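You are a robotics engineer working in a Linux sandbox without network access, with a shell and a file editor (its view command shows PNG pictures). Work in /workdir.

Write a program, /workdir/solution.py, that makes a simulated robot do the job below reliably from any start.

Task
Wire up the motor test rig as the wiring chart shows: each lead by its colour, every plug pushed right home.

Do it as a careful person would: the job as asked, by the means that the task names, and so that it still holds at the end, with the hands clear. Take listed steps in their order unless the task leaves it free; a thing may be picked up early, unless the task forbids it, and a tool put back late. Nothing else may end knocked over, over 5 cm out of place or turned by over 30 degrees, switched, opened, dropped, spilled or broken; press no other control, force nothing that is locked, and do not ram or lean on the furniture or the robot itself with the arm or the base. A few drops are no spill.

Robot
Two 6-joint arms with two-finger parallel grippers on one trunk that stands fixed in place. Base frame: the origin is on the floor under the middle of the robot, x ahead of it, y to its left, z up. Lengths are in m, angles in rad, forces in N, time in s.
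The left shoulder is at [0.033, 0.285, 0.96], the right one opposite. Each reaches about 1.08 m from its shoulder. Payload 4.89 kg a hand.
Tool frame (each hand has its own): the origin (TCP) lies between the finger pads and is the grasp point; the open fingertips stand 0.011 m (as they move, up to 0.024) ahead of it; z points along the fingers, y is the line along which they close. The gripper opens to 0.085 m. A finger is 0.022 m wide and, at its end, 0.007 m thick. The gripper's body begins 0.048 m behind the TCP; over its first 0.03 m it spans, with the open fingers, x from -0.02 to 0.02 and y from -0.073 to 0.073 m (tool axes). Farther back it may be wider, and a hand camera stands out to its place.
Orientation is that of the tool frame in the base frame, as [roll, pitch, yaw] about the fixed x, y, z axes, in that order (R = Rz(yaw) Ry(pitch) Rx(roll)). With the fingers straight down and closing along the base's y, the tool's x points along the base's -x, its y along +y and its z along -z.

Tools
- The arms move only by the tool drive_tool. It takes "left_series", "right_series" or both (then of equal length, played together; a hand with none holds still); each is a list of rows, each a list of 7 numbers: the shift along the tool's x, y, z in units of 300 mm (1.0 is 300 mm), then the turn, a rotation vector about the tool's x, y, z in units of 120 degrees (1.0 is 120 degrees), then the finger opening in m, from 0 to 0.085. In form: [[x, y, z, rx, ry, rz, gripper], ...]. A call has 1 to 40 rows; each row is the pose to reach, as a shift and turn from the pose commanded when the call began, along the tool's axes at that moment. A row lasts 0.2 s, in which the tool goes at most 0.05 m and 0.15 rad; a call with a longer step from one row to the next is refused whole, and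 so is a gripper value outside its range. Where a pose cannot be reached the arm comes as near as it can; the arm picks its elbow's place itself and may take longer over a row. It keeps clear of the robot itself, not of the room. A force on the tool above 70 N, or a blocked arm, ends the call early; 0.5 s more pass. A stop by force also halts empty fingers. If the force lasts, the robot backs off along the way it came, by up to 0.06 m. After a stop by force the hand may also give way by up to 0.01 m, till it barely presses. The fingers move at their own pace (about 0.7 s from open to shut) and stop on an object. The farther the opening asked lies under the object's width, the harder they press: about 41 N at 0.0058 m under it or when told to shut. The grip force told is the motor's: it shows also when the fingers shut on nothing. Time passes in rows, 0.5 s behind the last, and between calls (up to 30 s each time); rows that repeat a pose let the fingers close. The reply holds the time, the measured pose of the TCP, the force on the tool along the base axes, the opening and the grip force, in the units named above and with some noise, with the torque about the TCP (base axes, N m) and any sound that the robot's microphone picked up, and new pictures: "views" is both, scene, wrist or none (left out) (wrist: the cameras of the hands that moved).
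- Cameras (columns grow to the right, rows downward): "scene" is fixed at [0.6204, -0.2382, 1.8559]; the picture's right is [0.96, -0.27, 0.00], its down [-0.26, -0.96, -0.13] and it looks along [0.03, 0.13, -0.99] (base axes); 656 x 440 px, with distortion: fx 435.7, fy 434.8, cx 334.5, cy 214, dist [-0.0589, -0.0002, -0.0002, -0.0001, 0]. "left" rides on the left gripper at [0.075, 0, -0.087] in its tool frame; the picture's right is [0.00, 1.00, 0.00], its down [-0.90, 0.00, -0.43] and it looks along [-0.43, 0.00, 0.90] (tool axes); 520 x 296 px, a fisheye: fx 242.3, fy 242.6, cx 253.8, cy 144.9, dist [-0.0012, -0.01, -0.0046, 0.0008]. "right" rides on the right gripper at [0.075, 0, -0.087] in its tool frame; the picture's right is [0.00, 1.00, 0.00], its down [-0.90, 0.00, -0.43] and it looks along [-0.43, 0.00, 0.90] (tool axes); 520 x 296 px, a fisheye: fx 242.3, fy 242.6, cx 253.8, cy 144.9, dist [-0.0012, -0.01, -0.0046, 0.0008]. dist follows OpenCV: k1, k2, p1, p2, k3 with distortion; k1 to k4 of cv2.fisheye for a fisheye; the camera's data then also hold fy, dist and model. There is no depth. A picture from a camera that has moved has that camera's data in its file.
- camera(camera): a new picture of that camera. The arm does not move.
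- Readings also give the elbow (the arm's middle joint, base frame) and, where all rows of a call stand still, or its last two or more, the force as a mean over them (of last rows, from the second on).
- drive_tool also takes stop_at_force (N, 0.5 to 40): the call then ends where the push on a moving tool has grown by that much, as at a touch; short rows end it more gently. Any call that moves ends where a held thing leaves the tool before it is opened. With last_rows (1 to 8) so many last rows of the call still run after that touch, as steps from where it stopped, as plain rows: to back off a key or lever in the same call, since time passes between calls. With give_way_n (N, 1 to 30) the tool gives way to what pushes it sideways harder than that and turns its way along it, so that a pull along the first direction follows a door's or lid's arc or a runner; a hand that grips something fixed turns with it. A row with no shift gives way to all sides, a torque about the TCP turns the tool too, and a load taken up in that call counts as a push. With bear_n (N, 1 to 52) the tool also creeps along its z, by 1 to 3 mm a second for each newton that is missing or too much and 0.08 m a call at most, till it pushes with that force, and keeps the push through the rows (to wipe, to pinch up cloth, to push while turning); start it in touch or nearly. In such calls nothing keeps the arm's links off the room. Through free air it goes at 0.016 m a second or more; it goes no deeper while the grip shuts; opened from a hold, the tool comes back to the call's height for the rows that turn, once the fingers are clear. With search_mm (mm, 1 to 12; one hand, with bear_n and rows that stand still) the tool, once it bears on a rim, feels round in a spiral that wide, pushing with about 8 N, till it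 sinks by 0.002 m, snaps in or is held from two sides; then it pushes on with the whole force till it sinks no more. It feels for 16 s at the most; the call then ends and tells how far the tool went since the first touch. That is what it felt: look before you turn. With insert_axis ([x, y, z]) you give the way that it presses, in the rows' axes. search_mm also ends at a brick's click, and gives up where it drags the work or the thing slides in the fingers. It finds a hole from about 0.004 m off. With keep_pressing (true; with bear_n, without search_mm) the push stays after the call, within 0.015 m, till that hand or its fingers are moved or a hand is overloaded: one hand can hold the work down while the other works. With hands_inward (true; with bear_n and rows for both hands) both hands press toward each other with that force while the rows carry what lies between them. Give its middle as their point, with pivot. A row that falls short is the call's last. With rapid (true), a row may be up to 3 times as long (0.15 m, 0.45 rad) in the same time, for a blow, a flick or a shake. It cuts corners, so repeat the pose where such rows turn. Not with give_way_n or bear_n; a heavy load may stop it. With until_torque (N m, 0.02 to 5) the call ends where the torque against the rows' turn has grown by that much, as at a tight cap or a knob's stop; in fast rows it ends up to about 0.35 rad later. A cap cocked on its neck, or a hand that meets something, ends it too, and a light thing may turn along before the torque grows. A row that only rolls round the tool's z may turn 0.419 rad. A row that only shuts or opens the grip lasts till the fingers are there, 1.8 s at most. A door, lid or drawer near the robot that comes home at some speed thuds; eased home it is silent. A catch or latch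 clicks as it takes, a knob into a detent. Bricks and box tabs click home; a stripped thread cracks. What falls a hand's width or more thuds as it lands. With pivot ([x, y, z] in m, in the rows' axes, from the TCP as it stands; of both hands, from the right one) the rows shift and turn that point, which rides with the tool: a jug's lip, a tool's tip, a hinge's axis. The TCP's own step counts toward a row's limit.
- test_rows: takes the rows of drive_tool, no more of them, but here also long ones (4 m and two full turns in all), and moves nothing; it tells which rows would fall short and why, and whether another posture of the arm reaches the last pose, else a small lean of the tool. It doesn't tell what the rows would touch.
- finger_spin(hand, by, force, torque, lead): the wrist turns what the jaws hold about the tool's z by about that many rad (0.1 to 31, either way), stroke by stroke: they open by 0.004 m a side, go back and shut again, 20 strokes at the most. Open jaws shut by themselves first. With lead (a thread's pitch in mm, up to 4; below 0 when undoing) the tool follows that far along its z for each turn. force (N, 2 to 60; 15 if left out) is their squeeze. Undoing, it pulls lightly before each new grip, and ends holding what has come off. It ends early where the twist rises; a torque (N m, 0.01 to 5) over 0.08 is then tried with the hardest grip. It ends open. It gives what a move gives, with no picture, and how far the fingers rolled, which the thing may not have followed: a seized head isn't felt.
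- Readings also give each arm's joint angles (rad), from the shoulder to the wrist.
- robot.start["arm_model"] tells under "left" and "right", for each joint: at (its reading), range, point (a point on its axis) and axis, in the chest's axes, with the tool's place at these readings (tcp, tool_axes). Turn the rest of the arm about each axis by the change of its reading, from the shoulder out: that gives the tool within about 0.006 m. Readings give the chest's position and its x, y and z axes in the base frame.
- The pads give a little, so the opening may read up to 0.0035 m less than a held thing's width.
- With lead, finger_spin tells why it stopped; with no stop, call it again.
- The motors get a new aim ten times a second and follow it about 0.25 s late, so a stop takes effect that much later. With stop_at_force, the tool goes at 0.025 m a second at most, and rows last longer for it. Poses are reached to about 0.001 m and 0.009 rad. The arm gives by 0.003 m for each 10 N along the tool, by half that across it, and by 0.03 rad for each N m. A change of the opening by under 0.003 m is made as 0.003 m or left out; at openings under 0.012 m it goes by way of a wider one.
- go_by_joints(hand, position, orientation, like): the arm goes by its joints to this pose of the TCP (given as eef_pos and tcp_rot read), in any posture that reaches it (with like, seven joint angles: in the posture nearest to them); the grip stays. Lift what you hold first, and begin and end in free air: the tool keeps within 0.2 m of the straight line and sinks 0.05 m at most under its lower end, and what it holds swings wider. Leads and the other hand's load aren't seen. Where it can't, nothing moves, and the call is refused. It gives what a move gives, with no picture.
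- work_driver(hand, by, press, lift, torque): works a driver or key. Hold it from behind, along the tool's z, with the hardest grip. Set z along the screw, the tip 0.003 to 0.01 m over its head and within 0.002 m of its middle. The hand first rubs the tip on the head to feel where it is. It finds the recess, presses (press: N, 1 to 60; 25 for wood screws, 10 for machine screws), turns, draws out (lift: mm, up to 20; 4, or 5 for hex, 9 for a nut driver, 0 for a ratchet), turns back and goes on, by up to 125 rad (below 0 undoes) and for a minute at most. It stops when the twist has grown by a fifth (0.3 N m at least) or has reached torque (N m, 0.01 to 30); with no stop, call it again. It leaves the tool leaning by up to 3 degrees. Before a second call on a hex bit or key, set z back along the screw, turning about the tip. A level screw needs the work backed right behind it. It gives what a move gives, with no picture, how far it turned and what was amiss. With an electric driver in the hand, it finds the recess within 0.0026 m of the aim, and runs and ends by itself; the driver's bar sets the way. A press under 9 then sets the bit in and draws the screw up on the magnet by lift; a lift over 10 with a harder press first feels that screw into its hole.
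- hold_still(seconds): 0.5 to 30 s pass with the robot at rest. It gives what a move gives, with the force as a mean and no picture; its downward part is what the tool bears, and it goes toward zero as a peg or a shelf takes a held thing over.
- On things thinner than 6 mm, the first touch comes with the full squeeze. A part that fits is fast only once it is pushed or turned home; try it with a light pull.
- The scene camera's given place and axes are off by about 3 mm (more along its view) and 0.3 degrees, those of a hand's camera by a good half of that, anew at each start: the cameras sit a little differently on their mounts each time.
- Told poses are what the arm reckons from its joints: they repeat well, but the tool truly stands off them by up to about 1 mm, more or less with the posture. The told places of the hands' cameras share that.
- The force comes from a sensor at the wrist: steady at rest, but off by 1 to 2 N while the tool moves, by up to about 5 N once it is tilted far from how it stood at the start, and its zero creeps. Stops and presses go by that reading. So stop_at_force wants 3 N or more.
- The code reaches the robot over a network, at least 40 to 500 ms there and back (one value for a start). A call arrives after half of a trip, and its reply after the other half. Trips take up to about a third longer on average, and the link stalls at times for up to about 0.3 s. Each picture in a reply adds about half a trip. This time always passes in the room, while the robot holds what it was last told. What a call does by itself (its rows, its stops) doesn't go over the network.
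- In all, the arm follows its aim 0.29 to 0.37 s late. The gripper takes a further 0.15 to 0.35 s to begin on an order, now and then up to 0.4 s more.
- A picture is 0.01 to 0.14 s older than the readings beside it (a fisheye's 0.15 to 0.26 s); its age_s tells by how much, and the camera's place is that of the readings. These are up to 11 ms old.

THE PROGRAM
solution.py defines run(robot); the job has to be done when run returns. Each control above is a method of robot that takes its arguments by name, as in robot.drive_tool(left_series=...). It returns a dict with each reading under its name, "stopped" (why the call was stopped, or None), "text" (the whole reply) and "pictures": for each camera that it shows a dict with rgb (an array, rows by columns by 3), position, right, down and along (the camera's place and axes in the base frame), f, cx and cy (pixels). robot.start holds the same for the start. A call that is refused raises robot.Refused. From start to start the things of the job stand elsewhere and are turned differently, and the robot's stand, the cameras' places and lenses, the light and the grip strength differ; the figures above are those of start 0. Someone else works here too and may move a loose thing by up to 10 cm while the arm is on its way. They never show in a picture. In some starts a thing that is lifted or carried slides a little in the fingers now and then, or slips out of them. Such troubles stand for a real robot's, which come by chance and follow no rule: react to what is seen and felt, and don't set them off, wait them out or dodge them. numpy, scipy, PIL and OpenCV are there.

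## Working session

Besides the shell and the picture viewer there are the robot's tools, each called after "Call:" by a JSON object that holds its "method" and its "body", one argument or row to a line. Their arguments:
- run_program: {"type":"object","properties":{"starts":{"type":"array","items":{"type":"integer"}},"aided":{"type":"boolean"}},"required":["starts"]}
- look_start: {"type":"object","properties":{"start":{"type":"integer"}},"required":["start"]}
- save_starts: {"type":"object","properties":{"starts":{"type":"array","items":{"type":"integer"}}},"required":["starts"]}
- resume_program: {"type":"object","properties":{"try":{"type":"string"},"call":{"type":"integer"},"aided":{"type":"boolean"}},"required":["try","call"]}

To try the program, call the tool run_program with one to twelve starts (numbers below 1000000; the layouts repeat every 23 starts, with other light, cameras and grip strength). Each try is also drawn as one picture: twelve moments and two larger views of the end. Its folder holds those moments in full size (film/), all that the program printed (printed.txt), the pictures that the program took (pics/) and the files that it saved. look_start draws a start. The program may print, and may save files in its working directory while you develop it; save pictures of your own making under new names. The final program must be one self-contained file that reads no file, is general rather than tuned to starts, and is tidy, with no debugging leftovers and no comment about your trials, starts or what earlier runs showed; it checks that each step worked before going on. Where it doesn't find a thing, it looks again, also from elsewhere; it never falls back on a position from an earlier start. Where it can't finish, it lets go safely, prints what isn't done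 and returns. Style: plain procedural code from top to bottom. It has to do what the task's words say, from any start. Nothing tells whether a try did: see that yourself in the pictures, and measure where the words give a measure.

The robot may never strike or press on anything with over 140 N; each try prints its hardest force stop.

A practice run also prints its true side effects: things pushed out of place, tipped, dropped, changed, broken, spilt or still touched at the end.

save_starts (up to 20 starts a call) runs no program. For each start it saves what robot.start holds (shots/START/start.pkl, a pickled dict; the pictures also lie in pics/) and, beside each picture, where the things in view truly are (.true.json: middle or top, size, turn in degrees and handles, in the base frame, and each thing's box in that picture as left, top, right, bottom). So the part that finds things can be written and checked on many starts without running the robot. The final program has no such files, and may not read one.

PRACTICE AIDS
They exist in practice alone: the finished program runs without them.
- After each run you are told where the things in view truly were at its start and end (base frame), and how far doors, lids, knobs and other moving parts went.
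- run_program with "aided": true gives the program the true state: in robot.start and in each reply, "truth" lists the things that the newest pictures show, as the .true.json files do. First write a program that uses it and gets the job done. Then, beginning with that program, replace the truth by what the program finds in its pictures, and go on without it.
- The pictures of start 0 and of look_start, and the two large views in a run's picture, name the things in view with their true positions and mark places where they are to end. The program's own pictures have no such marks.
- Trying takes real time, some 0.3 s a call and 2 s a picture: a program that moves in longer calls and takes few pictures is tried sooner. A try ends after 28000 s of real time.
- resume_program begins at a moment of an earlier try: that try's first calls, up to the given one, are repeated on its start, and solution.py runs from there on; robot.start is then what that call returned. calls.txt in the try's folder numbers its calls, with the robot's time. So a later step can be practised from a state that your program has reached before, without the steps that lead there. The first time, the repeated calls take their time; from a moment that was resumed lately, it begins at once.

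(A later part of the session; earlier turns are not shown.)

```bash
cd /workdir; grep -v '^$' runs/008_start5/printed.txt | grep -v "chest\|joints allow" | sed 's/stopped in row \([0-9]*\) ([a-z]* hand): the force on the tool/STOP\1/; s/; the commanded.*//; s/, /,/g' | cut -c1-190 | head -120
```

```text
rig {'left': array([ 0.86184951, 0.24881096, 0.79242388,-0.00195742]),'right': array([ 8.62072301e-01, 2.47926819e-01, 7.92745738e-01,-6.76929635e-04])} {'left': array([ 0.00137672, 0.003108
socket 0 yellow [[0.776,0.034,0.748,0.416,-0.0],[0.75,0.103,0.748,0.498,0.0]]
  p010 t21 above l yellow [0.749,0.104,0.748,0.451,0.043] ov 0.87 w 0.0297 F [-0.0,-0.0,0.0] err [-0.6,0.6,1.2,0.9,2.5]
  p011 t26 down l yellow [0.749,0.104,0.748,0.46,0.1] ov 0.85 w 0.0297 F [-1.0,-0.0,1.0] err [-0.9,0.7,0.5,1.3,5.7]
  p012 t29 shut l yellow [0.751,0.105,0.744,0.502,0.466] ov 0.87 w 0.0140 F [-1.0,-0.0,1.0] err [1.1,0.9,-3.3,2.8,26.7] held-err [-0.9,0.5,0.5,-0.3,5.7]
  p013 t32 lift l yellow [0.756,0.108,0.823,0.492,0.384] ov 0.82 w 0.0140 F [-1.0,-0.0,-0.0] err [7.3,0.8,-5.1,2.2,22.0] held-err [-0.5,0.5,0.2,-0.3,5.7]
  p014 t37 front l yellow [0.808,0.249,0.802,0.018,0.403] ov 0.87 w 0.0140 F [-0.0,0.0,0.0] err [-4.2,0.2,12.3,1.0,18.1] held-err [-0.9,-0.4,2.1,-0.1,-4.9]
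   err [ 0.4 -0.5  0.1]
   pushed -0.2 [-4.  -0.5  0.4] STOP10 changed by as much as was asked
   searched 9.3 [-12.   0.   0.] ,1.7,1.567,-0.34]
right_elbow: [0.0471,-0.4081,1.385]
the left tool went since the first touch: [0.0126,-0.0009,0.0027]
   eased 9.2 [-3.3 -0.9 -2.5]
  p015 t68 left l yellow [0.835,0.248,0.794,0.044,0.062] ov 0.72 w 0.0259 F [0.0,-0.0,-0.0] err [0.8,1.3,2.4,1.5,4.5]
socket 1 red [[0.675,0.32,0.748,0.076,-0.002],[0.679,0.248,0.748,0.056,-0.001]]
  p019 t78 above l red [0.674,0.32,0.747,0.063,0.031] ov 0.88 w 0.0300 F [-0.0,0.0,1.0] err [-0.2,0.5,0.4,0.6,1.8]
  p020 t83 down l red [0.674,0.32,0.747,0.069,0.074] ov 0.88 w 0.0300 F [-1.0,0.0,1.0] err [-0.1,0.5,-0.1,1.0,4.2]
  p021 t86 shut l red [0.677,0.321,0.743,0.118,0.42] ov 0.87 w 0.0140 F [-1.0,0.0,1.0] err [3.7,0.4,-4.4,2.8,24.1] held-err [0.8,-0.2,-0.1,0.1,4.2]
  p022 t90 lift l red [0.68,0.321,0.823,0.083,0.188] ov 0.89 w 0.0140 F [-0.0,0.0,0.0] err [6.7,0.8,-6.2,0.8,10.8] held-err [0.3,0.6,-0.1,0.1,4.2]
  p023 t94 front l red [0.819,0.194,0.787,0.036,0.295] ov 0.86 w 0.0140 F [-0.0,0.0,1.0] err [5.7,0.8,-6.0,2.1,12.9] held-err [0.4,0.4,1.4,0.2,-3.7]
   err [2.4 0.1 2.9]
   pushed 9.4 [-5.  -1.  -0.5] STOP14 changed by as much as was asked
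   searched 11.7 [-2.9 -0.5 -0.3] tool went since the first touch: [0.0138,-0.0015,0.0013]
stopped in row 4 (left hand): it sank and bears again,or is held from two sides
   eased 11.6 [-1.3  0.1 -1.4]
  p024 t117 left l red [0.839,0.193,0.793,-0.006,0.076] ov 0.77 w 0.0259 F [-0.0,-0.0,-0.0] err [3.7,1.2,1.8,0.7,6.4]
socket 2 red [[0.682,0.242,0.748,0.309,-0.0]]
  p028 t128 above l red [0.681,0.244,0.748,0.271,0.039] ov 0.86 w 0.0305 F [-0.0,-0.0,0.0] err [-0.5,1.0,0.7,-0.5,2.2]
  p029 t133 down l red [0.681,0.244,0.747,0.271,0.087] ov 0.85 w 0.0305 F [-1.0,0.0,1.0] err [-0.5,0.9,0.3,-0.5,5.0]
  p030 t136 shut l red [0.685,0.245,0.742,0.223,0.468] ov 0.87 w 0.0140 F [-1.0,0.0,1.0] err [3.8,0.6,-4.9,-2.2,25.8] held-err [-0.5,0.5,0.5,0.3,4.0]
  p031 t139 lift l red [0.686,0.245,0.821,0.218,0.394] ov 0.84 w 0.0140 F [-0.0,-0.0,-0.0] err [6.0,0.6,-5.5,-2.5,21.6] held-err [-0.2,0.3,0.7,0.3,4.0]
  p032 t144 front l red [0.817,0.102,0.784,-0.039,0.33] ov 0.86 w 0.0140 F [-0.0,-0.0,0.0] err [6.2,-0.3,-5.8,-2.2,12.9] held-err [-0.2,-0.3,2.0,-0.1,-6.1]
   err [-0.4  0.  -0.6]
   pushed 0.1 [-4.4  0.1  1.3] STOP10 changed by as much as was asked
   searched 8.8 [-1.7  0.  -0.4] e left tool went since the first touch: [0.0097,-0.0005,0.0017]
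stopped in row 4 (left hand): it sank and bears again,or is held from two sides
   eased 8.7 [-1.2  0.1 -0.9]
  p033 t162 left l red [0.838,0.102,0.794,-0.016,0.117] ov 0.76 w 0.0259 F [-0.0,-0.0,-0.0] err [4.2,1.2,2.3,0.1,8.7]
socket 3 black [[0.794,-0.112,0.748,-0.043,0.001],[0.772,-0.029,0.748,-0.319,-0.003],[0.562,-0.1,0.748,-1.683,-0.004],[0.562,0.005,0.748,1.688,-0.004],[0.742,0.221,0.748,0.601,-0.001]]
  p037 t173 above l black [0.769,-0.025,0.749,-0.34,0.089] ov 0.72 w 0.0300 F [-0.0,0.0,0.0] err [-2.7,0.7,1.8,0.5,4.1]
  p038 t178 down l black [0.769,-0.025,0.748,-0.33,0.165] ov 0.68 w 0.0300 F [-0.0,0.0,1.0] err [-2.7,0.7,1.1,1.1,8.5]
  p039 t181 shut l black [0.76,-0.019,0.753,-0.325,0.436] ov 0.74 w 0.0140 F [-0.0,0.0,1.0] err [-12.9,1.9,5.7,1.4,25.0] held-err [-2.4,0.1,1.0,0.4,9.5]
  p040 t184 lift l black [0.78,-0.028,0.819,-0.303,0.397] ov 0.74 w 0.0140 F [-0.0,0.0,-0.0] err [7.5,0.3,-9.4,2.6,22.7] held-err [-3.0,-0.1,0.3,0.4,9.5]
  p041 t188 front l black [0.805,0.045,0.796,0.019,0.28] ov 0.79 w 0.0140 F [-0.0,-0.0,0.0] err [-8.4,-0.8,7.7,1.1,7.0] held-err [-2.6,-0.2,4.4,-0.2,-8.9]
   err [-0.1 -0.3  0.1]
   pushed -1.1 [-5.6 -0.6  1.5] STOP9 changed by as much as was asked
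   searched 4.0 [-4.8  1.   1.9] e left tool went since the first touch: [0.0054,-0.0011,0.0064]
stopped in row 4 (left hand): it sank and bears again,or is held from two sides
   eased 3.9 [-1.9  0.3  0.2]
  p042 t210 left l black [0.841,0.044,0.794,0.036,0.138] ov 0.46 w 0.0259 F [-1.0,-0.0,-1.0] err [15.7,1.5,29.7,-6.9,12.9]
socket 4 green [[0.771,-0.274,0.748,-0.308,-0.0],[0.793,-0.205,0.748,-0.288,-0.0]]
  p046 t221 above r green [0.793,-0.204,0.748,-0.298,0.039] ov 0.88 w 0.0305 F [0.0,0.0,-1.0] err [0.3,0.2,1.0,0.9,2.3]
  p047 t226 down r green [0.793,-0.204,0.747,-0.294,0.087] ov 0.87 w 0.0305 F [0.0,-0.0,-0.0] err [0.6,0.3,0.1,1.2,5.0]
  p048 t230 shut r green [0.797,-0.203,0.742,-0.257,0.479] ov 0.86 w 0.0140 F [0.0,-0.0,-0.0] err [4.1,0.2,-4.7,2.3,27.5] held-err [0.3,-0.2,0.1,-0.1,5.0]
  p049 t233 lift r green [0.802,-0.204,0.821,-0.279,0.291] ov 0.87 w 0.0140 F [-0.0,0.0,-1.0] err [8.6,0.1,-6.8,1.0,16.7] held-err [0.3,-0.1,0.2,-0.1,5.1]
  p050 t237 front r green [0.814,-0.009,0.787,0.024,0.385] ov 0.86 w 0.0140 F [0.0,0.0,-0.0] err [5.3,-0.1,-4.9,1.3,18.1] held-err [0.2,-0.2,1.3,0.2,-3.9]
   err [-1.9  2.5  0.6]
   pushed 0.2 [-2.4  0.5  0.2] STOP12 changed by as much as was asked
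   searched 10.1 [-2.5  0.4  1.5] the right tool went since the first touch: [0.0105,0.0,0.0009]
stopped in row 4 (right hand): it sank and bears again,or is held from two sides
   eased 10.1 [-1.2  0.1 -0.6]
  p051 t255 left r green [0.84,-0.012,0.795,0.029,0.137] ov 0.80 w 0.0259 F [-1.0,-0.0,-0.0] err [4.8,0.5,3.2,-0.3,9.8]
socket 5 yellow [[0.814,0.035,0.748,-3.218,0.0],[0.798,0.043,0.748,-0.438,-0.001]]
not found from above
socket 5 yellow [[0.818,0.035,0.748,-0.199,-0.0],[0.846,0.249,0.748,-3.162,-0.001]]
  p060 t286 above r yellow [0.873,0.282,0.753,-0.459,0.001] ov 0.55 w 0.0324 F [-8.0,-8.0,27.0] err [40.1,34.5,-38.6,-27.3,2.1]
  p061 t291 down r yellow [0.866,0.27,0.762,-0.455,0.023] ov 0.54 w 0.0308 F [-3.0,1.0,9.0] err [32.1,22.4,-29.4,-27.1,3.3]
  p062 t294 shut r yellow [0.82,0.124,0.704,-0.498,0.529] ov 0.00 w 0.0000 F [-4.0,1.0,6.0] err [-33.6,83.3,-42.9,-3.5,30.3] held-err [-62.0,87.1,18.8,-3.3,1.4]
socket 6 blue [[0.812,-0.43,0.748,0.276,-0.0],[0.833,-0.499,0.748,0.258,-0.0]]
  p066 t309 above r blue [0.812,-0.429,0.748,0.296,0.045] ov 0.90 w 0.0305 F [1.0,0.0,-1.0] err [-0.7,-0.3,1.4,1.0,2.6]
  p067 t319 down r blue [0.815,-0.427,0.745,0.315,-0.039] ov 0.19 w 0.0305 F [0.0,-1.0,-1.0] err [0.9,-12.7,-1.8,-3.9,-2.2]
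  p068 t322 shut r blue [0.809,-0.409,0.746,0.363,0.091] ov 0.87 w 0.0143 F [1.0,-0.0,0.0] err [1.7,-0.8,-1.1,0.8,5.2] held-err [1.7,-1.4,-2.0,-2.5,-2.2]
  p069 t325 lift r blue [0.813,-0.408,0.826,0.346,0.108] ov 0.89 w 0.0143 F [0.0,0.0,-1.0] err [5.0,-0.9,-3.0,-0.2,6.2] held-err [1.5,-1.4,-1.4,-2.6,-2.2]
  p070 t330 front r blue [0.812,-0.157,0.793,0.051,0.204] ov 0.87 w 0.0140 F [0.0,-0.0,-1.0] err [3.2,-0.2,-2.4,0.9,13.7] held-err [1.6,-0.6,-2.6,-2.1,2.1]
   err [-0.4 -0.2  0.2]
   pushed 23.2 [-20.7   0.3   6. ] None
   eased 23.2 [-14.6   1.2   4. ]
  p071 t345 left r blue [0.823,-0.15,0.792,0.039,-0.011] ov 0.48 w 0.0259 F [0.0,0.0,-0.0] err [-6.2,2.5,40.0,-25.7,6.4]
socket 7 blue [[0.823,-0.471,0.748,-1.193,0.001],[0.832,-0.148,0.748,0.457,0.001]]
  p075 t356 above r blue [0.824,-0.468,0.749,-1.203,0.043] ov 0.85 w 0.0297 F [0.0,0.0,-1.0] err [-1.0,1.2,1.6,-1.0,2.4]
  p076 t361 down r blue [0.824,-0.468,0.747,-1.205,0.089] ov 0.83 w 0.0300 F [-0.0,0.0,4.0] err [-0.8,1.2,0.5,-1.0,5.1]
  p077 t364 shut r blue [0.83,-0.469,0.742,-1.281,0.428] ov 0.84 w 0.0140 F [-1.0,0.0,4.0] err [3.4,0.7,-4.9,-4.4,24.5] held-err [1.1,0.7,0.6,-0.2,5.1]
  p078 t367 lift r blue [0.83,-0.47,0.819,-1.286,0.409] ov 0.85 w 0.0140 F [-0.0,-0.0,-0.0] err [3.7,0.4,-5.5,-4.7,23.5] held-err [0.2,0.3,1.2,-0.2,5.1]
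  p079 t372 front r blue [0.821,-0.245,0.783,-0.052,0.372] ov 0.87 w 0.0140 F [0.0,-0.0,-0.0] err [5.0,-0.5,-4.0,-3.0,16.3] held-err [1.4,-0.6,2.3,0.0,-4.2]
   err [ 4.3 -1.9 -3.3]
   pushed 23.5 [-4.4 -0.6  1.2] STOP25 changed by as much as was asked
   eased 23.5 [-1.3  0.3 -0.3]
  p080 t386 left r blue [0.821,-0.24,0.791,0.085,-0.035] ov 0.48 w 0.0259 F [0.0,0.0,-0.0] err [-0.6,1.0,44.6,-15.1,-11.0]
socket 8 black [[0.796,-0.11,0.748,-0.311,-0.001],[0.562,-0.094,0.748,-1.676,-0.004],[0.84,0.04,0.748,-0.242,0.001],[0.846,-0.226,0.748,1.697,-0.0],[0.562,0.003,0.748,1.683,-0.004],[0.846,0.
  p084 t398 above r black [0.795,-0.107,0.748,-0.31,0.05] ov 0.78 w 0.0297 F [1.0,-0.0,-1.0] err [0.0,0.5,0.7,0.2,2.9]
  p085 t404 down r black [0.795,-0.107,0.747,-0.311,0.109] ov 0.70 w 0.0297 F [0.0,-0.0,0.0] err [-0.1,0.7,-0.0,0.2,6.2]
  p086 t406 shut r black [0.793,-0.107,0.745,-0.341,0.456] ov 0.76 w 0.0140 F [0.0,-0.0,0.0] err [-1.2,0.3,-2.2,-1.5,26.1] held-err [-0.1,0.3,-0.0,0.0,6.2]
  p087 t409 lift r black [0.8,-0.11,0.822,-0.366,0.301] ov 0.79 w 0.0140 F [0.0,0.0,-1.0] err [6.2,0.0,-6.9,-3.0,17.2] held-err [-0.2,0.2,-0.3,0.0,6.2]
  p088 t414 front r black [0.818,-0.297,0.787,-0.026,0.016] ov 0.84 w 0.0140 F [0.0,0.0,0.0] err [5.7,-0.3,-3.0,-1.5,-5.1] held-err [-0.5,-0.3,2.2,0.1,-5.8]
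   err [ 1.  -0.1  0.2]
   pushed 0.3 [-4.1 -1.   0.2] STOP10 changed by as much as was asked
   searched 7.2 [-4.2  0.1  1.5]  position: [0.0001,-0.0,0.96]
hardest press of base,trunk or arm so far: 70 N
stops so far: 4
stopped in row 4 (right hand): it sank and bears again,or is held from two sides
   eased 7.2 [-1.8 -0.  -0.1]
  p089 t434 left r black [0.848,-0.296,0.792,-0.072,0.042] ov 0.44 w 0.0259 F [0.0,0.0,0.0] err [18.7,-2.8,4.5,11.9,19.4]
socket 9 green [[0.854,-0.038,0.748,-0.015,0.0],[0.773,-0.265,0.748,-0.975,0.001]]
  p093 t445 above r green [0.774,-0.265,0.748,-0.965,0.043] ov 0.78 w 0.0297 F [0.0,-0.0,-0.0] err [-1.5,1.1,1.4,-0.3,2.5]
  p094 t450 down r green [0.774,-0.264,0.748,-0.972,0.094] ov 0.76 w 0.0305 F [-1.0,-1.0,7.0] err [-1.2,0.8,1.2,-1.7,5.4]
  p095 t454 shut r green [0.779,-0.253,0.752,-0.864,0.387] ov 0.82 w 0.0027 F [-0.0,3.0,9.0] err [-2.3,-0.1,5.5,-3.5,22.2] held-err [2.4,-10.3,1.2,-8.9,5.4]
socket 9 green [[0.853,-0.038,0.748,-0.016,0.0],[0.78,-0.246,0.748,-0.773,-0.001]]
  p099 t470 above r green [0.784,-0.251,0.748,-0.774,0.032] ov 0.76 w 0.0300 F [1.0,-0.0,0.0] err [-2.0,1.3,1.3,-0.3,1.8]
  p100 t475 down r green [0.784,-0.25,0.748,-0.784,0.082] ov 0.75 w 0.0300 F [0.0,-0.0,1.0] err [-2.5,1.2,1.2,-0.9,4.7]
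  p101 t478 shut r green [0.786,-0.255,0.742,-0.858,0.456] ov 0.79 w 0.0140 F [0.0,-0.0,1.0] err [2.4,0.2,-5.2,-5.2,26.1] held-err [-1.8,0.7,1.2,-0.6,4.7]
  p102 t481 lift r green [0.789,-0.258,0.818,-0.849,0.413] ov 0.79 w 0.0140 F [0.0,0.0,-1.0] err [6.6,-0.0,-7.4,-4.6,23.7] held-err [-1.8,0.4,0.9,-0.6,4.6]
  p103 t484 front r green [0.822,-0.35,0.781,-0.097,0.338] ov 0.64 w 0.0151 F [-0.0,-0.0,-0.0] err [-1.1,0.4,-11.6,-8.5,13.4] held-err [-13.5,-0.3,-2.2,-3.2,-6.1]
   err [-4.3 -1.5 -1.7]
   pushed 7.0 [-1.9 -1.  -0.4] STOP18 changed by as much as was asked
   searched -3.1 [-8.  -0.9 -1.3]  the tool's z of: [3.142,-2.793]
the right tool went since the first touch: [-0.0028,-0.0028,-0.0009]
hardest press of base,trunk or arm so far: 70 N
stops so far: 5,the hardest at 70 N
   eased -3.2 [-5.1 13.  -2.8]
  p104 t518 left r green [0.846,-0.351,0.793,-0.014,0.077] ov 0.88 w 0.0259 F [0.0,0.0,-0.0] err [2.4,-0.5,1.3,-0.8,4.4]
```

View /workdir/runs/008_start5/film.png

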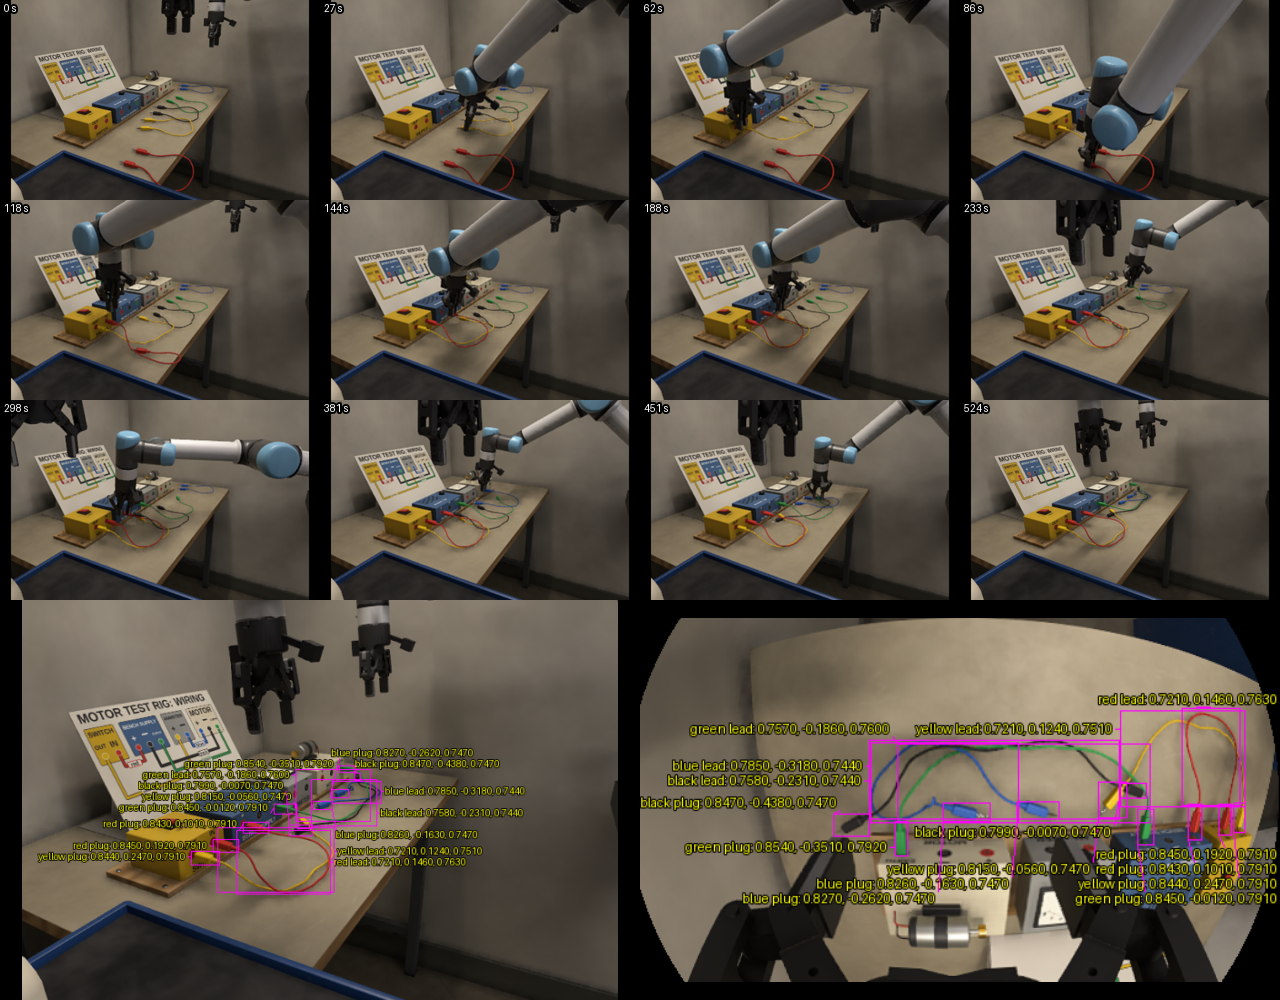

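```bash
cd /workdir && ls && cat build.sh && wc -l src/*
```

```text
__pycache__
base.py
build.sh
calib.py
cam.py
data.py
mont.py
pics
pk.py
plug.py
rig.py
rigs.pkl
runs
shots
solution.py
src
start0
t1.py
t10.py
t2.py
t3.py
t4.py
t5.py
t6.py
t7.py
t8.py
t9.py
tmp
#!/bin/bash
cd /workdir; if [ "$1" = final ]; then cat src/[a-y]_*.py > solution.py; else cat src/[a-z]_*.py > solution.py; fi; python3 -m py_compile solution.py
   98 src/a_head.py
   97 src/b_arm.py
  160 src/c_see.py
  102 src/d_plug.py
  175 src/e_job.py
   51 src/z_dev.py
  683 total
```

```bash
cd /workdir && cat src/a_head.py src/b_arm.py src/c_see.py
```

```text
"""Wire up the motor test rig as its wiring chart shows.

The hand cameras find the row of sockets, the chart and the plugs. One plug at
a time is taken from above by its flat sides, carried level to its socket and
pushed home; every step is checked by sight or by feel before the next.

A plug's pose is [x, y, z, yaw, pitch] of the middle of its body; the rig's is
[x, y, z, yaw] of its leftmost socket; a tool's is (position, rotation matrix).
"""
from types import SimpleNamespace

import cv2
import numpy as np
from scipy.optimize import least_squares
from scipy.spatial.transform import Rotation

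HANDS = ('left', 'right')
SIDE = {'left': 1, 'right': -1}
UP = np.array([0.0, 0.0, 1.0])

# The rig's make: its sockets from left to right.
RING_COLOURS = ['red', 'red', 'red', 'black', 'green', 'red', 'black', 'red', 'black', 'green']
RING_PLACES = np.array([0, 0.056, 0.147, 0.203, 0.259, 0.350, 0.406, 0.491, 0.545, 0.599])
SOCKET_HEIGHT = 0.0518

# The leads' make. Hues are (log red/green, log green/blue) against the bench top.
COLOURS = ['red', 'yellow', 'black', 'green', 'blue']
HUES = {'red': (1.0, -0.05), 'green': (-0.85, 0.4), 'blue': (-0.54, -0.72), 'yellow': (0.06, 1.05)}
HALF_LENGTH, HALF_WIDTH, PIN = 0.016, 0.007, 0.020
BODY = np.array([[x, y, z] for x in (-15.8, 15.8) for y, z in
                 ((-6.8, -5), (-5, -6.8), (5, -6.8), (6.8, -5), (6.8, 5), (5, 6.8), (-5, 6.8), (-6.8, 5))]) / 1000
SLEEVE = np.array([[x, r * np.cos(a), r * np.sin(a)] for x, r in ((-16, 5.5), (-32, 2.6))
                   for a in np.arange(8) * np.pi / 4]) / 1000

WIDE = 0.085
LEAN = 0.25


# ---------------------------------------------------------------- geometry

def heading(yaw):
    """The level directions ahead and to the left of this yaw."""
    return np.array([np.cos(yaw), np.sin(yaw), 0.0]), np.array([-np.sin(yaw), np.cos(yaw), 0.0])


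def wrap(angle):
    return (angle + np.pi) % (2 * np.pi) - np.pi


def axes_of(yaw, pitch=0.0):
    """Columns: ahead (raised by pitch), left, up."""
    ahead, left = heading(yaw)
    c, s = np.cos(pitch), np.sin(pitch)
    return np.array([c * ahead + s * UP, left, c * UP - s * ahead]).T


def tool_axes(yaw, lean):
    """Fingers down and leaning ahead, the camera behind them."""
    return axes_of(yaw, lean) * [-1, 1, -1]


def tip_reach(width):
    """How far the fingertips stand ahead of the TCP at this opening."""
    return 0.011 + 0.013 * np.sqrt(max(0.0, 1 - (width / WIDE) ** 2))


def sockets_of(rig):
    return rig[:3] - np.outer(RING_PLACES, heading(rig[3])[1])


def project(pic, points):
    """Base frame points to pixels of a hand camera."""
    q = (points - pic['position']) @ pic['axes'].T
    k = pic['dist']
    rho = np.hypot(q[..., 0], q[..., 1]) + 1e-12
    t = np.minimum(np.arctan2(rho, q[..., 2]), 1.6)
    t2 = t * t
    s = t * (1 + t2 * (k[0] + t2 * (k[1] + t2 * (k[2] + t2 * k[3])))) / rho
    return np.stack([pic['f'] * q[..., 0] * s + pic['cx'], pic['fy'] * q[..., 1] * s + pic['cy']], -1)


def rays(pic, pixels):
    """Pixels of a hand camera to directions in the base frame."""
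    x, y = (pixels[..., 0] - pic['cx']) / pic['f'], (pixels[..., 1] - pic['cy']) / pic['fy']
    k = pic['dist']
    t = r = np.hypot(x, y) + 1e-12
    for _ in range(8):
        t2 = t * t
        t = np.minimum(r / (1 + t2 * (k[0] + t2 * (k[1] + t2 * (k[2] + t2 * k[3])))), 1.6)
    return np.stack([x / r * np.sin(t), y / r * np.sin(t), np.cos(t)], -1) @ pic['axes']


def sample(pic, image, points):
    """The image's values at a grid of points; zero outside the picture."""
    uv = project(pic, points).astype(np.float32)
    return cv2.remap(image, uv[..., 0], uv[..., 1], cv2.INTER_LINEAR)


# ---------------------------------------------------------------- the arms

def tool_pose(w, hand):
    return np.array(w.now[hand + '_eef_pos']), Rotation.from_euler('xyz', w.now[hand + '_tcp_rot']).as_matrix()


def opening(w, hand):
    return w.now[hand + '_gripper_width']


def force(w, hand):
    mean = w.now.get(hand + '_mean force')
    return np.array(w.now[hand + '_contact_force'] if mean is None or w.now['stopped'] else mean)


def arm_pose(w, hand, joints):
    """The tool's pose and the Jacobian at these joint angles."""
    model = w.robot.start['arm_model'][hand]
    R, t = np.array(w.now['chest axes']).T, np.array(w.now['chest position'])
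    points, axes = [], []
    turns = Rotation.from_rotvec(np.array(model['axis']) * (joints - model['at'])[:, None]).as_matrix()
    for point, axis, turn in zip(np.array(model['point']), model['axis'], turns):
        points.append(R @ point + t)
        axes.append(R @ axis)
        t, R = t + R @ (point - turn @ point), R @ turn
    tcp = R @ model['tcp'] + t
    return tcp, R @ np.array(model['tool_axes']).T, np.r_[np.cross(axes, tcp - points).T, np.array(axes).T]


def ease(w, hand, pose):
    """How far the elbow is bent at this pose; 0 where it is out of reach."""
    model = w.robot.start['arm_model'][hand]
    joints = np.array(model['at'])
    low, high = np.array(model['range']).T
    for _ in range(50):
        p, R, J = arm_pose(w, hand, joints)
        error = np.r_[pose[0] - p, Rotation.from_matrix(pose[1] @ R.T).as_rotvec()]
        if np.abs(error).max() < 1e-3:
            return joints[3] if abs(joints[6]) < high[6] - 0.15 else 0.0
        change = J.T @ np.linalg.solve(J @ J.T + 1e-4 * np.eye(6), error)
        joints = np.clip(joints + change * min(1, 0.3 / np.abs(change).max()), low, high)
    return 0.0


def yaw_and_lean(R):
    return np.arctan2(-R[0, 1], R[1, 1]), np.arctan2(-R[2, 0], -R[2, 2])


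def between(start, poses, step):
    """Poses a row apart. The yaw never passes through 'backwards', where the wrist's range ends."""
    out = []
    for end in poses:
        a, b = np.array(yaw_and_lean(start[1])), np.array(yaw_and_lean(end[1]))
        turn = 0.135 * min(1, step / 0.02)
        n = max(1, int(np.ceil(max(np.linalg.norm(end[0] - start[0]) / step, np.linalg.norm(b - a) / turn))))
        out += [(start[0] + (end[0] - start[0]) * t, tool_axes(*(a + (b - a) * t))) for t in np.arange(1, n) / n]
        out.append(end)
        start = end
    return out


def drive(w, paths, grips=None, step=0.04, hold=2, **options):
    """Lead each hand through its poses. Tells whether nothing stopped it."""
    w.grip.update(grips or {})
    series = {hand: between(w.aim[hand], poses, step) for hand, poses in paths.items()}
    length = max(map(len, series.values())) + hold
    for first in range(0, length, 40):
        last = min(first + 40, length)
        rows = {}
        for hand, poses in series.items():
            p0, R0 = w.aim[hand]
            part = [poses[min(i, len(poses) - 1)] for i in range(first, last)]
            rows[hand + '_series'] = [
                [*(R0.T @ (p - p0) / 0.3).tolist(),
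                 *(Rotation.from_matrix(R0.T @ R).as_rotvec() / np.radians(120)).tolist(), float(w.grip[hand])]
                for p, R in part]
            w.aim[hand] = part[-1]
        w.now = w.robot.drive_tool(**rows, **options)
        if w.now['stopped']:
            for hand in paths:
                w.aim[hand] = tool_pose(w, hand)
            return False
    return True


def move(w, hand, *poses, grip=None, **options):
    return drive(w, {hand: poses}, None if grip is None else {hand: grip}, **options)


def shifted(pose, shift):
    return pose[0] + shift, pose[1]


def set_grip(w, hand, width):
    return move(w, hand, w.aim[hand], grip=width)


# ---------------------------------------------------------------- pictures

def look(w, hand):
    """A new picture of this hand's camera, its mount corrected, in colours relative to the bench top."""
    pic = dict(w.robot.camera(camera=hand)['pictures'][hand])
    u, _, vt = np.linalg.svd([pic['right'], pic['down'], pic['along']])
    pic['axes'] = u @ vt
    pic['tool'], pic['width'] = tool_pose(w, hand), opening(w, hand)
    pic['position'] = pic['position'] + pic['tool'][1] @ w.mount[hand]
    rgb = pic['rgb'].astype(np.float32) + 4
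    rows, columns = rgb.shape[:2]
    pic['log'] = np.log(rgb / np.median(rgb[:int(0.57 * rows), columns // 6:-columns // 6].reshape(-1, 3), axis=0))
    pic['clear'] = past_the_fingers(pic)
    return pic


def past_the_fingers(pic):
    """The pixels that show the room, not the gripper or the lens's rim."""
    mask = np.zeros(pic['rgb'].shape[:2], np.uint8)
    cv2.circle(mask, (int(pic['cx']), int(pic['cy'])), int(0.98 * pic['f']), 1, -1)
    tcp, R = pic['tool']
    gap, tip = pic['width'] / 2, tip_reach(pic['width']) - 0.001
    finger = [(0, 0), (0.008, 0), (0.015, -0.012), (0.015, -0.04), (0, -0.04)]
    link = [(0.003, -0.038), (0.033, -0.035), (0.06, -0.07), (0.003, -0.07)]
    for side in (-1, 1):
        for outline, half in ((finger, 0.011), (link, 0.016)):
            corners = np.array([(x, side * (gap + y), tip + z) for x in (-half, half) for y, z in outline])
            cv2.fillConvexPoly(mask, cv2.convexHull(project(pic, tcp + corners @ R.T).round().astype(np.int32)), 0)
    mask[-12:] = 0
    return cv2.erode(mask, np.ones((3, 3), np.uint8)) > 0


def mount_error(pics):
    """How far the camera stands off its told place, from the outline of its own open fingers."""
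    pic = pics[-1]
    tcp, R = pic['tool']
    grey = np.median([p['rgb'].mean(axis=2) for p in pics], axis=0).astype(np.float32)
    edges = []
    for side in (-1, 1):
        y = side * (pic['width'] / 2 + 0.0003)
        for a, b, out in (((0.0096, y + side * 0.002, 0.01), (0.0096, y + side * 0.0055, 0.01), (0, 0, 1)),
                          ((0.006, y, 0.01), (-0.008, y, 0.01), (0, 0, 1)),
                          ((-0.0118, y, 0.006), (-0.0118, y, -0.016), (-1, 0, 0))):
            edges += [(p, np.subtract(b, a), out) for p in np.linspace(a, b, 6)]
    points, alongs, outs = np.array(edges).transpose(1, 0, 2)

    def pixels(p, mm):
        return project(pic, tcp + (p - mm / 1000) @ R.T)

    mm = np.zeros(3)
    for reach in (10, 4, 3):
        uv = pixels(points, mm)
        t = pixels(points + 0.05 * alongs, mm) - uv
        n = np.c_[-t[:, 1], t[:, 0]] / np.linalg.norm(t, axis=1)[:, None]
        n *= np.sign(np.sum(n * (pixels(points + 0.001 * outs, mm) - uv), axis=1))[:, None]
        s = np.arange(-reach, reach + 0.01, 0.25)
        q = (uv[:, None] + s[None, :, None] * n[:, None]).astype(np.float32)
        profiles = cv2.remap(grey, q[..., 0], q[..., 1], cv2.INTER_CUBIC)
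        slope = np.gradient(cv2.GaussianBlur(profiles, (0, 1), 2), axis=1)
        weight = np.clip(slope - 0.6 * slope.max(axis=1, keepdims=True), 0, None) + 1e-9
        seen = uv + n * (weight @ s / weight.sum(axis=1))[:, None]
        mm = least_squares(lambda x: np.r_[np.sum((pixels(points, x) - seen) * n, axis=1), 0.15 * x],
                           mm, loss='cauchy', f_scale=0.5).x
    return mm / 1000


def hues_of(pic, blur):
    logs = cv2.GaussianBlur(pic['log'], (0, 0), blur)
    return logs[..., 0] - logs[..., 1], logs[..., 1] - logs[..., 2], logs.max(axis=2)


def shares(pic):
    """For each lead, how much each pixel looks like it, from 0 to 1."""
    if 'shares' not in pic:
        rg, gb, light = hues_of(pic, 0.6)
        out = {}
        for colour, hue in HUES.items():
            size = np.hypot(*hue)
            along, across = (rg * hue[0] + gb * hue[1]) / size, np.abs(rg * hue[1] - gb * hue[0]) / size
            out[colour] = (np.clip(along / (0.85 * size), 0, 1)
                           * np.clip(1.6 - across / (0.07 + 0.3 * np.abs(along)), 0, 1))
        around = cv2.morphologyEx(light, cv2.MORPH_CLOSE, cv2.getStructuringElement(cv2.MORPH_ELLIPSE, (37, 37)))
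        out['black'] = (np.clip((1 - np.exp(light - around) - 0.1) / 0.45, 0, 1)
                        * np.clip((0.42 - np.hypot(rg + 0.05, gb + 0.17)) / 0.15, 0, 1))
        pic['shares'] = {colour: share.astype(np.float32) for colour, share in out.items()}
    return pic['shares']


# ---------------------------------------------------------------- the rig

def ring_blobs(pic):
    rg, gb, _ = hues_of(pic, 0.8)
    out = {}
    for colour, mask in (('red', rg > 0.4), ('green', (rg < -0.3) & (gb > 0.05))):
        _, _, stats, middles = cv2.connectedComponentsWithStats((mask & pic['clear']).astype(np.uint8))
        out[colour] = middles[(stats[:, 4] >= 8) & (stats[:, 4] <= 900)]
    return out


def guess_rig(pics):
    """Take each two red spots for each two red sockets, and keep the pose that explains most spots."""
    blobs = [ring_blobs(pic) for pic in pics]
    reds = [place for place, colour in zip(RING_PLACES, RING_COLOURS) if colour == 'red']
    best, best_score = None, 6
    for pic, spots in zip(pics, blobs):
        downs = [d / -d[2] for d in rays(pic, spots['red']) if d[2] < -0.1]
        for d1, d2 in [(d1, d2) for d1 in downs for d2 in downs if d1[1] > d2[1]]:
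            yaw = np.arctan2(d2[0] - d1[0], d1[1] - d2[1])
            for a, b in [(a, b) for a in reds for b in reds if a < b and abs(yaw) < 0.7]:
                drop = (b - a) / np.linalg.norm(d1 - d2)
                rig = np.r_[pic['position'] + drop * d1 + a * heading(yaw)[1], yaw]
                score = sum(max(0, 1 - (np.linalg.norm(found[colour] - uv, axis=1).min() / 5) ** 2)
                            for other, found in zip(pics, blobs)
                            for uv, colour in zip(project(other, sockets_of(rig)), RING_COLOURS)
                            if len(found.get(colour, ())))
                if score > best_score:
                    best, best_score = rig, score
    return best


def find_ring(pic, near, yaw):
    """The pixel of the middle of the socket ring near this point, or None."""
    cell, n, k = 0.0005, 36, 24
    g = np.arange(-n, n + 1) * cell
    left = heading(yaw)[1]
    grid = near + g[None, :, None] * left + g[:, None, None] * UP
    if sample(pic, pic['clear'].astype(np.float32), grid).min() < 0.5:
        return None
    patch = sample(pic, np.exp(pic['log']), grid)
    r = np.hypot(g[None], g[:, None])
    face = np.median(patch[(r > 0.012) & (r < 0.016)], axis=0)
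    ink = np.median(patch[(r > 0.003) & (r < 0.007)], axis=0) - face
    share = np.clip((patch - face) @ ink / max(ink @ ink, 0.01), -0.2, 1.2).astype(np.float32)
    r = r[n - k:n + k + 1, n - k:n + k + 1]
    rim = np.where((r > 0.006) & (r < 0.012), np.clip((0.009 - r) / 0.001, -1, 1), 0)
    rim = np.where(rim > 0, rim / rim[rim > 0].sum(), rim / -rim[rim < 0].sum()).astype(np.float32)
    score = cv2.matchTemplate(share, rim, cv2.TM_CCORR)
    j, i = np.unravel_index(np.argmax(score), score.shape)
    if score[j, i] < 0.4 or min(i, j) == 0 or max(i, j) == len(score) - 1:
        return None
    across, up = [at - (n - k) + 0.5 * (a - c) / min(a - 2 * b + c, -1e-9)
                  for at, (a, b, c) in ((i, score[j, i - 1:i + 2]), (j, score[j - 1:j + 2, i]))]
    return project(pic, near + cell * (across * left + up * UP))


def fit_rig(pics, rig):
    """The rig's pose that best explains the rings in these pictures, or None."""
    ahead, left = heading(rig[3])
    for _ in range(2):
        seen = [(pic, i, find_ring(pic, socket, rig[3])) for pic in pics for i, socket in enumerate(sockets_of(rig))
                if abs((socket - pic['position']) @ left) < 1.1 * (socket - pic['position']) @ ahead]
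        seen = [s for s in seen if s[2] is not None]
        if len({i for _, i, _ in seen}) < 4:
            return None
        fit = least_squares(lambda x: np.concatenate([project(pic, sockets_of(x)[i]) - uv for pic, i, uv in seen]),
                            rig, loss='soft_l1', f_scale=0.5)
        rig = fit.x
    return rig if np.median(np.abs(fit.fun)) < 1 else None
```

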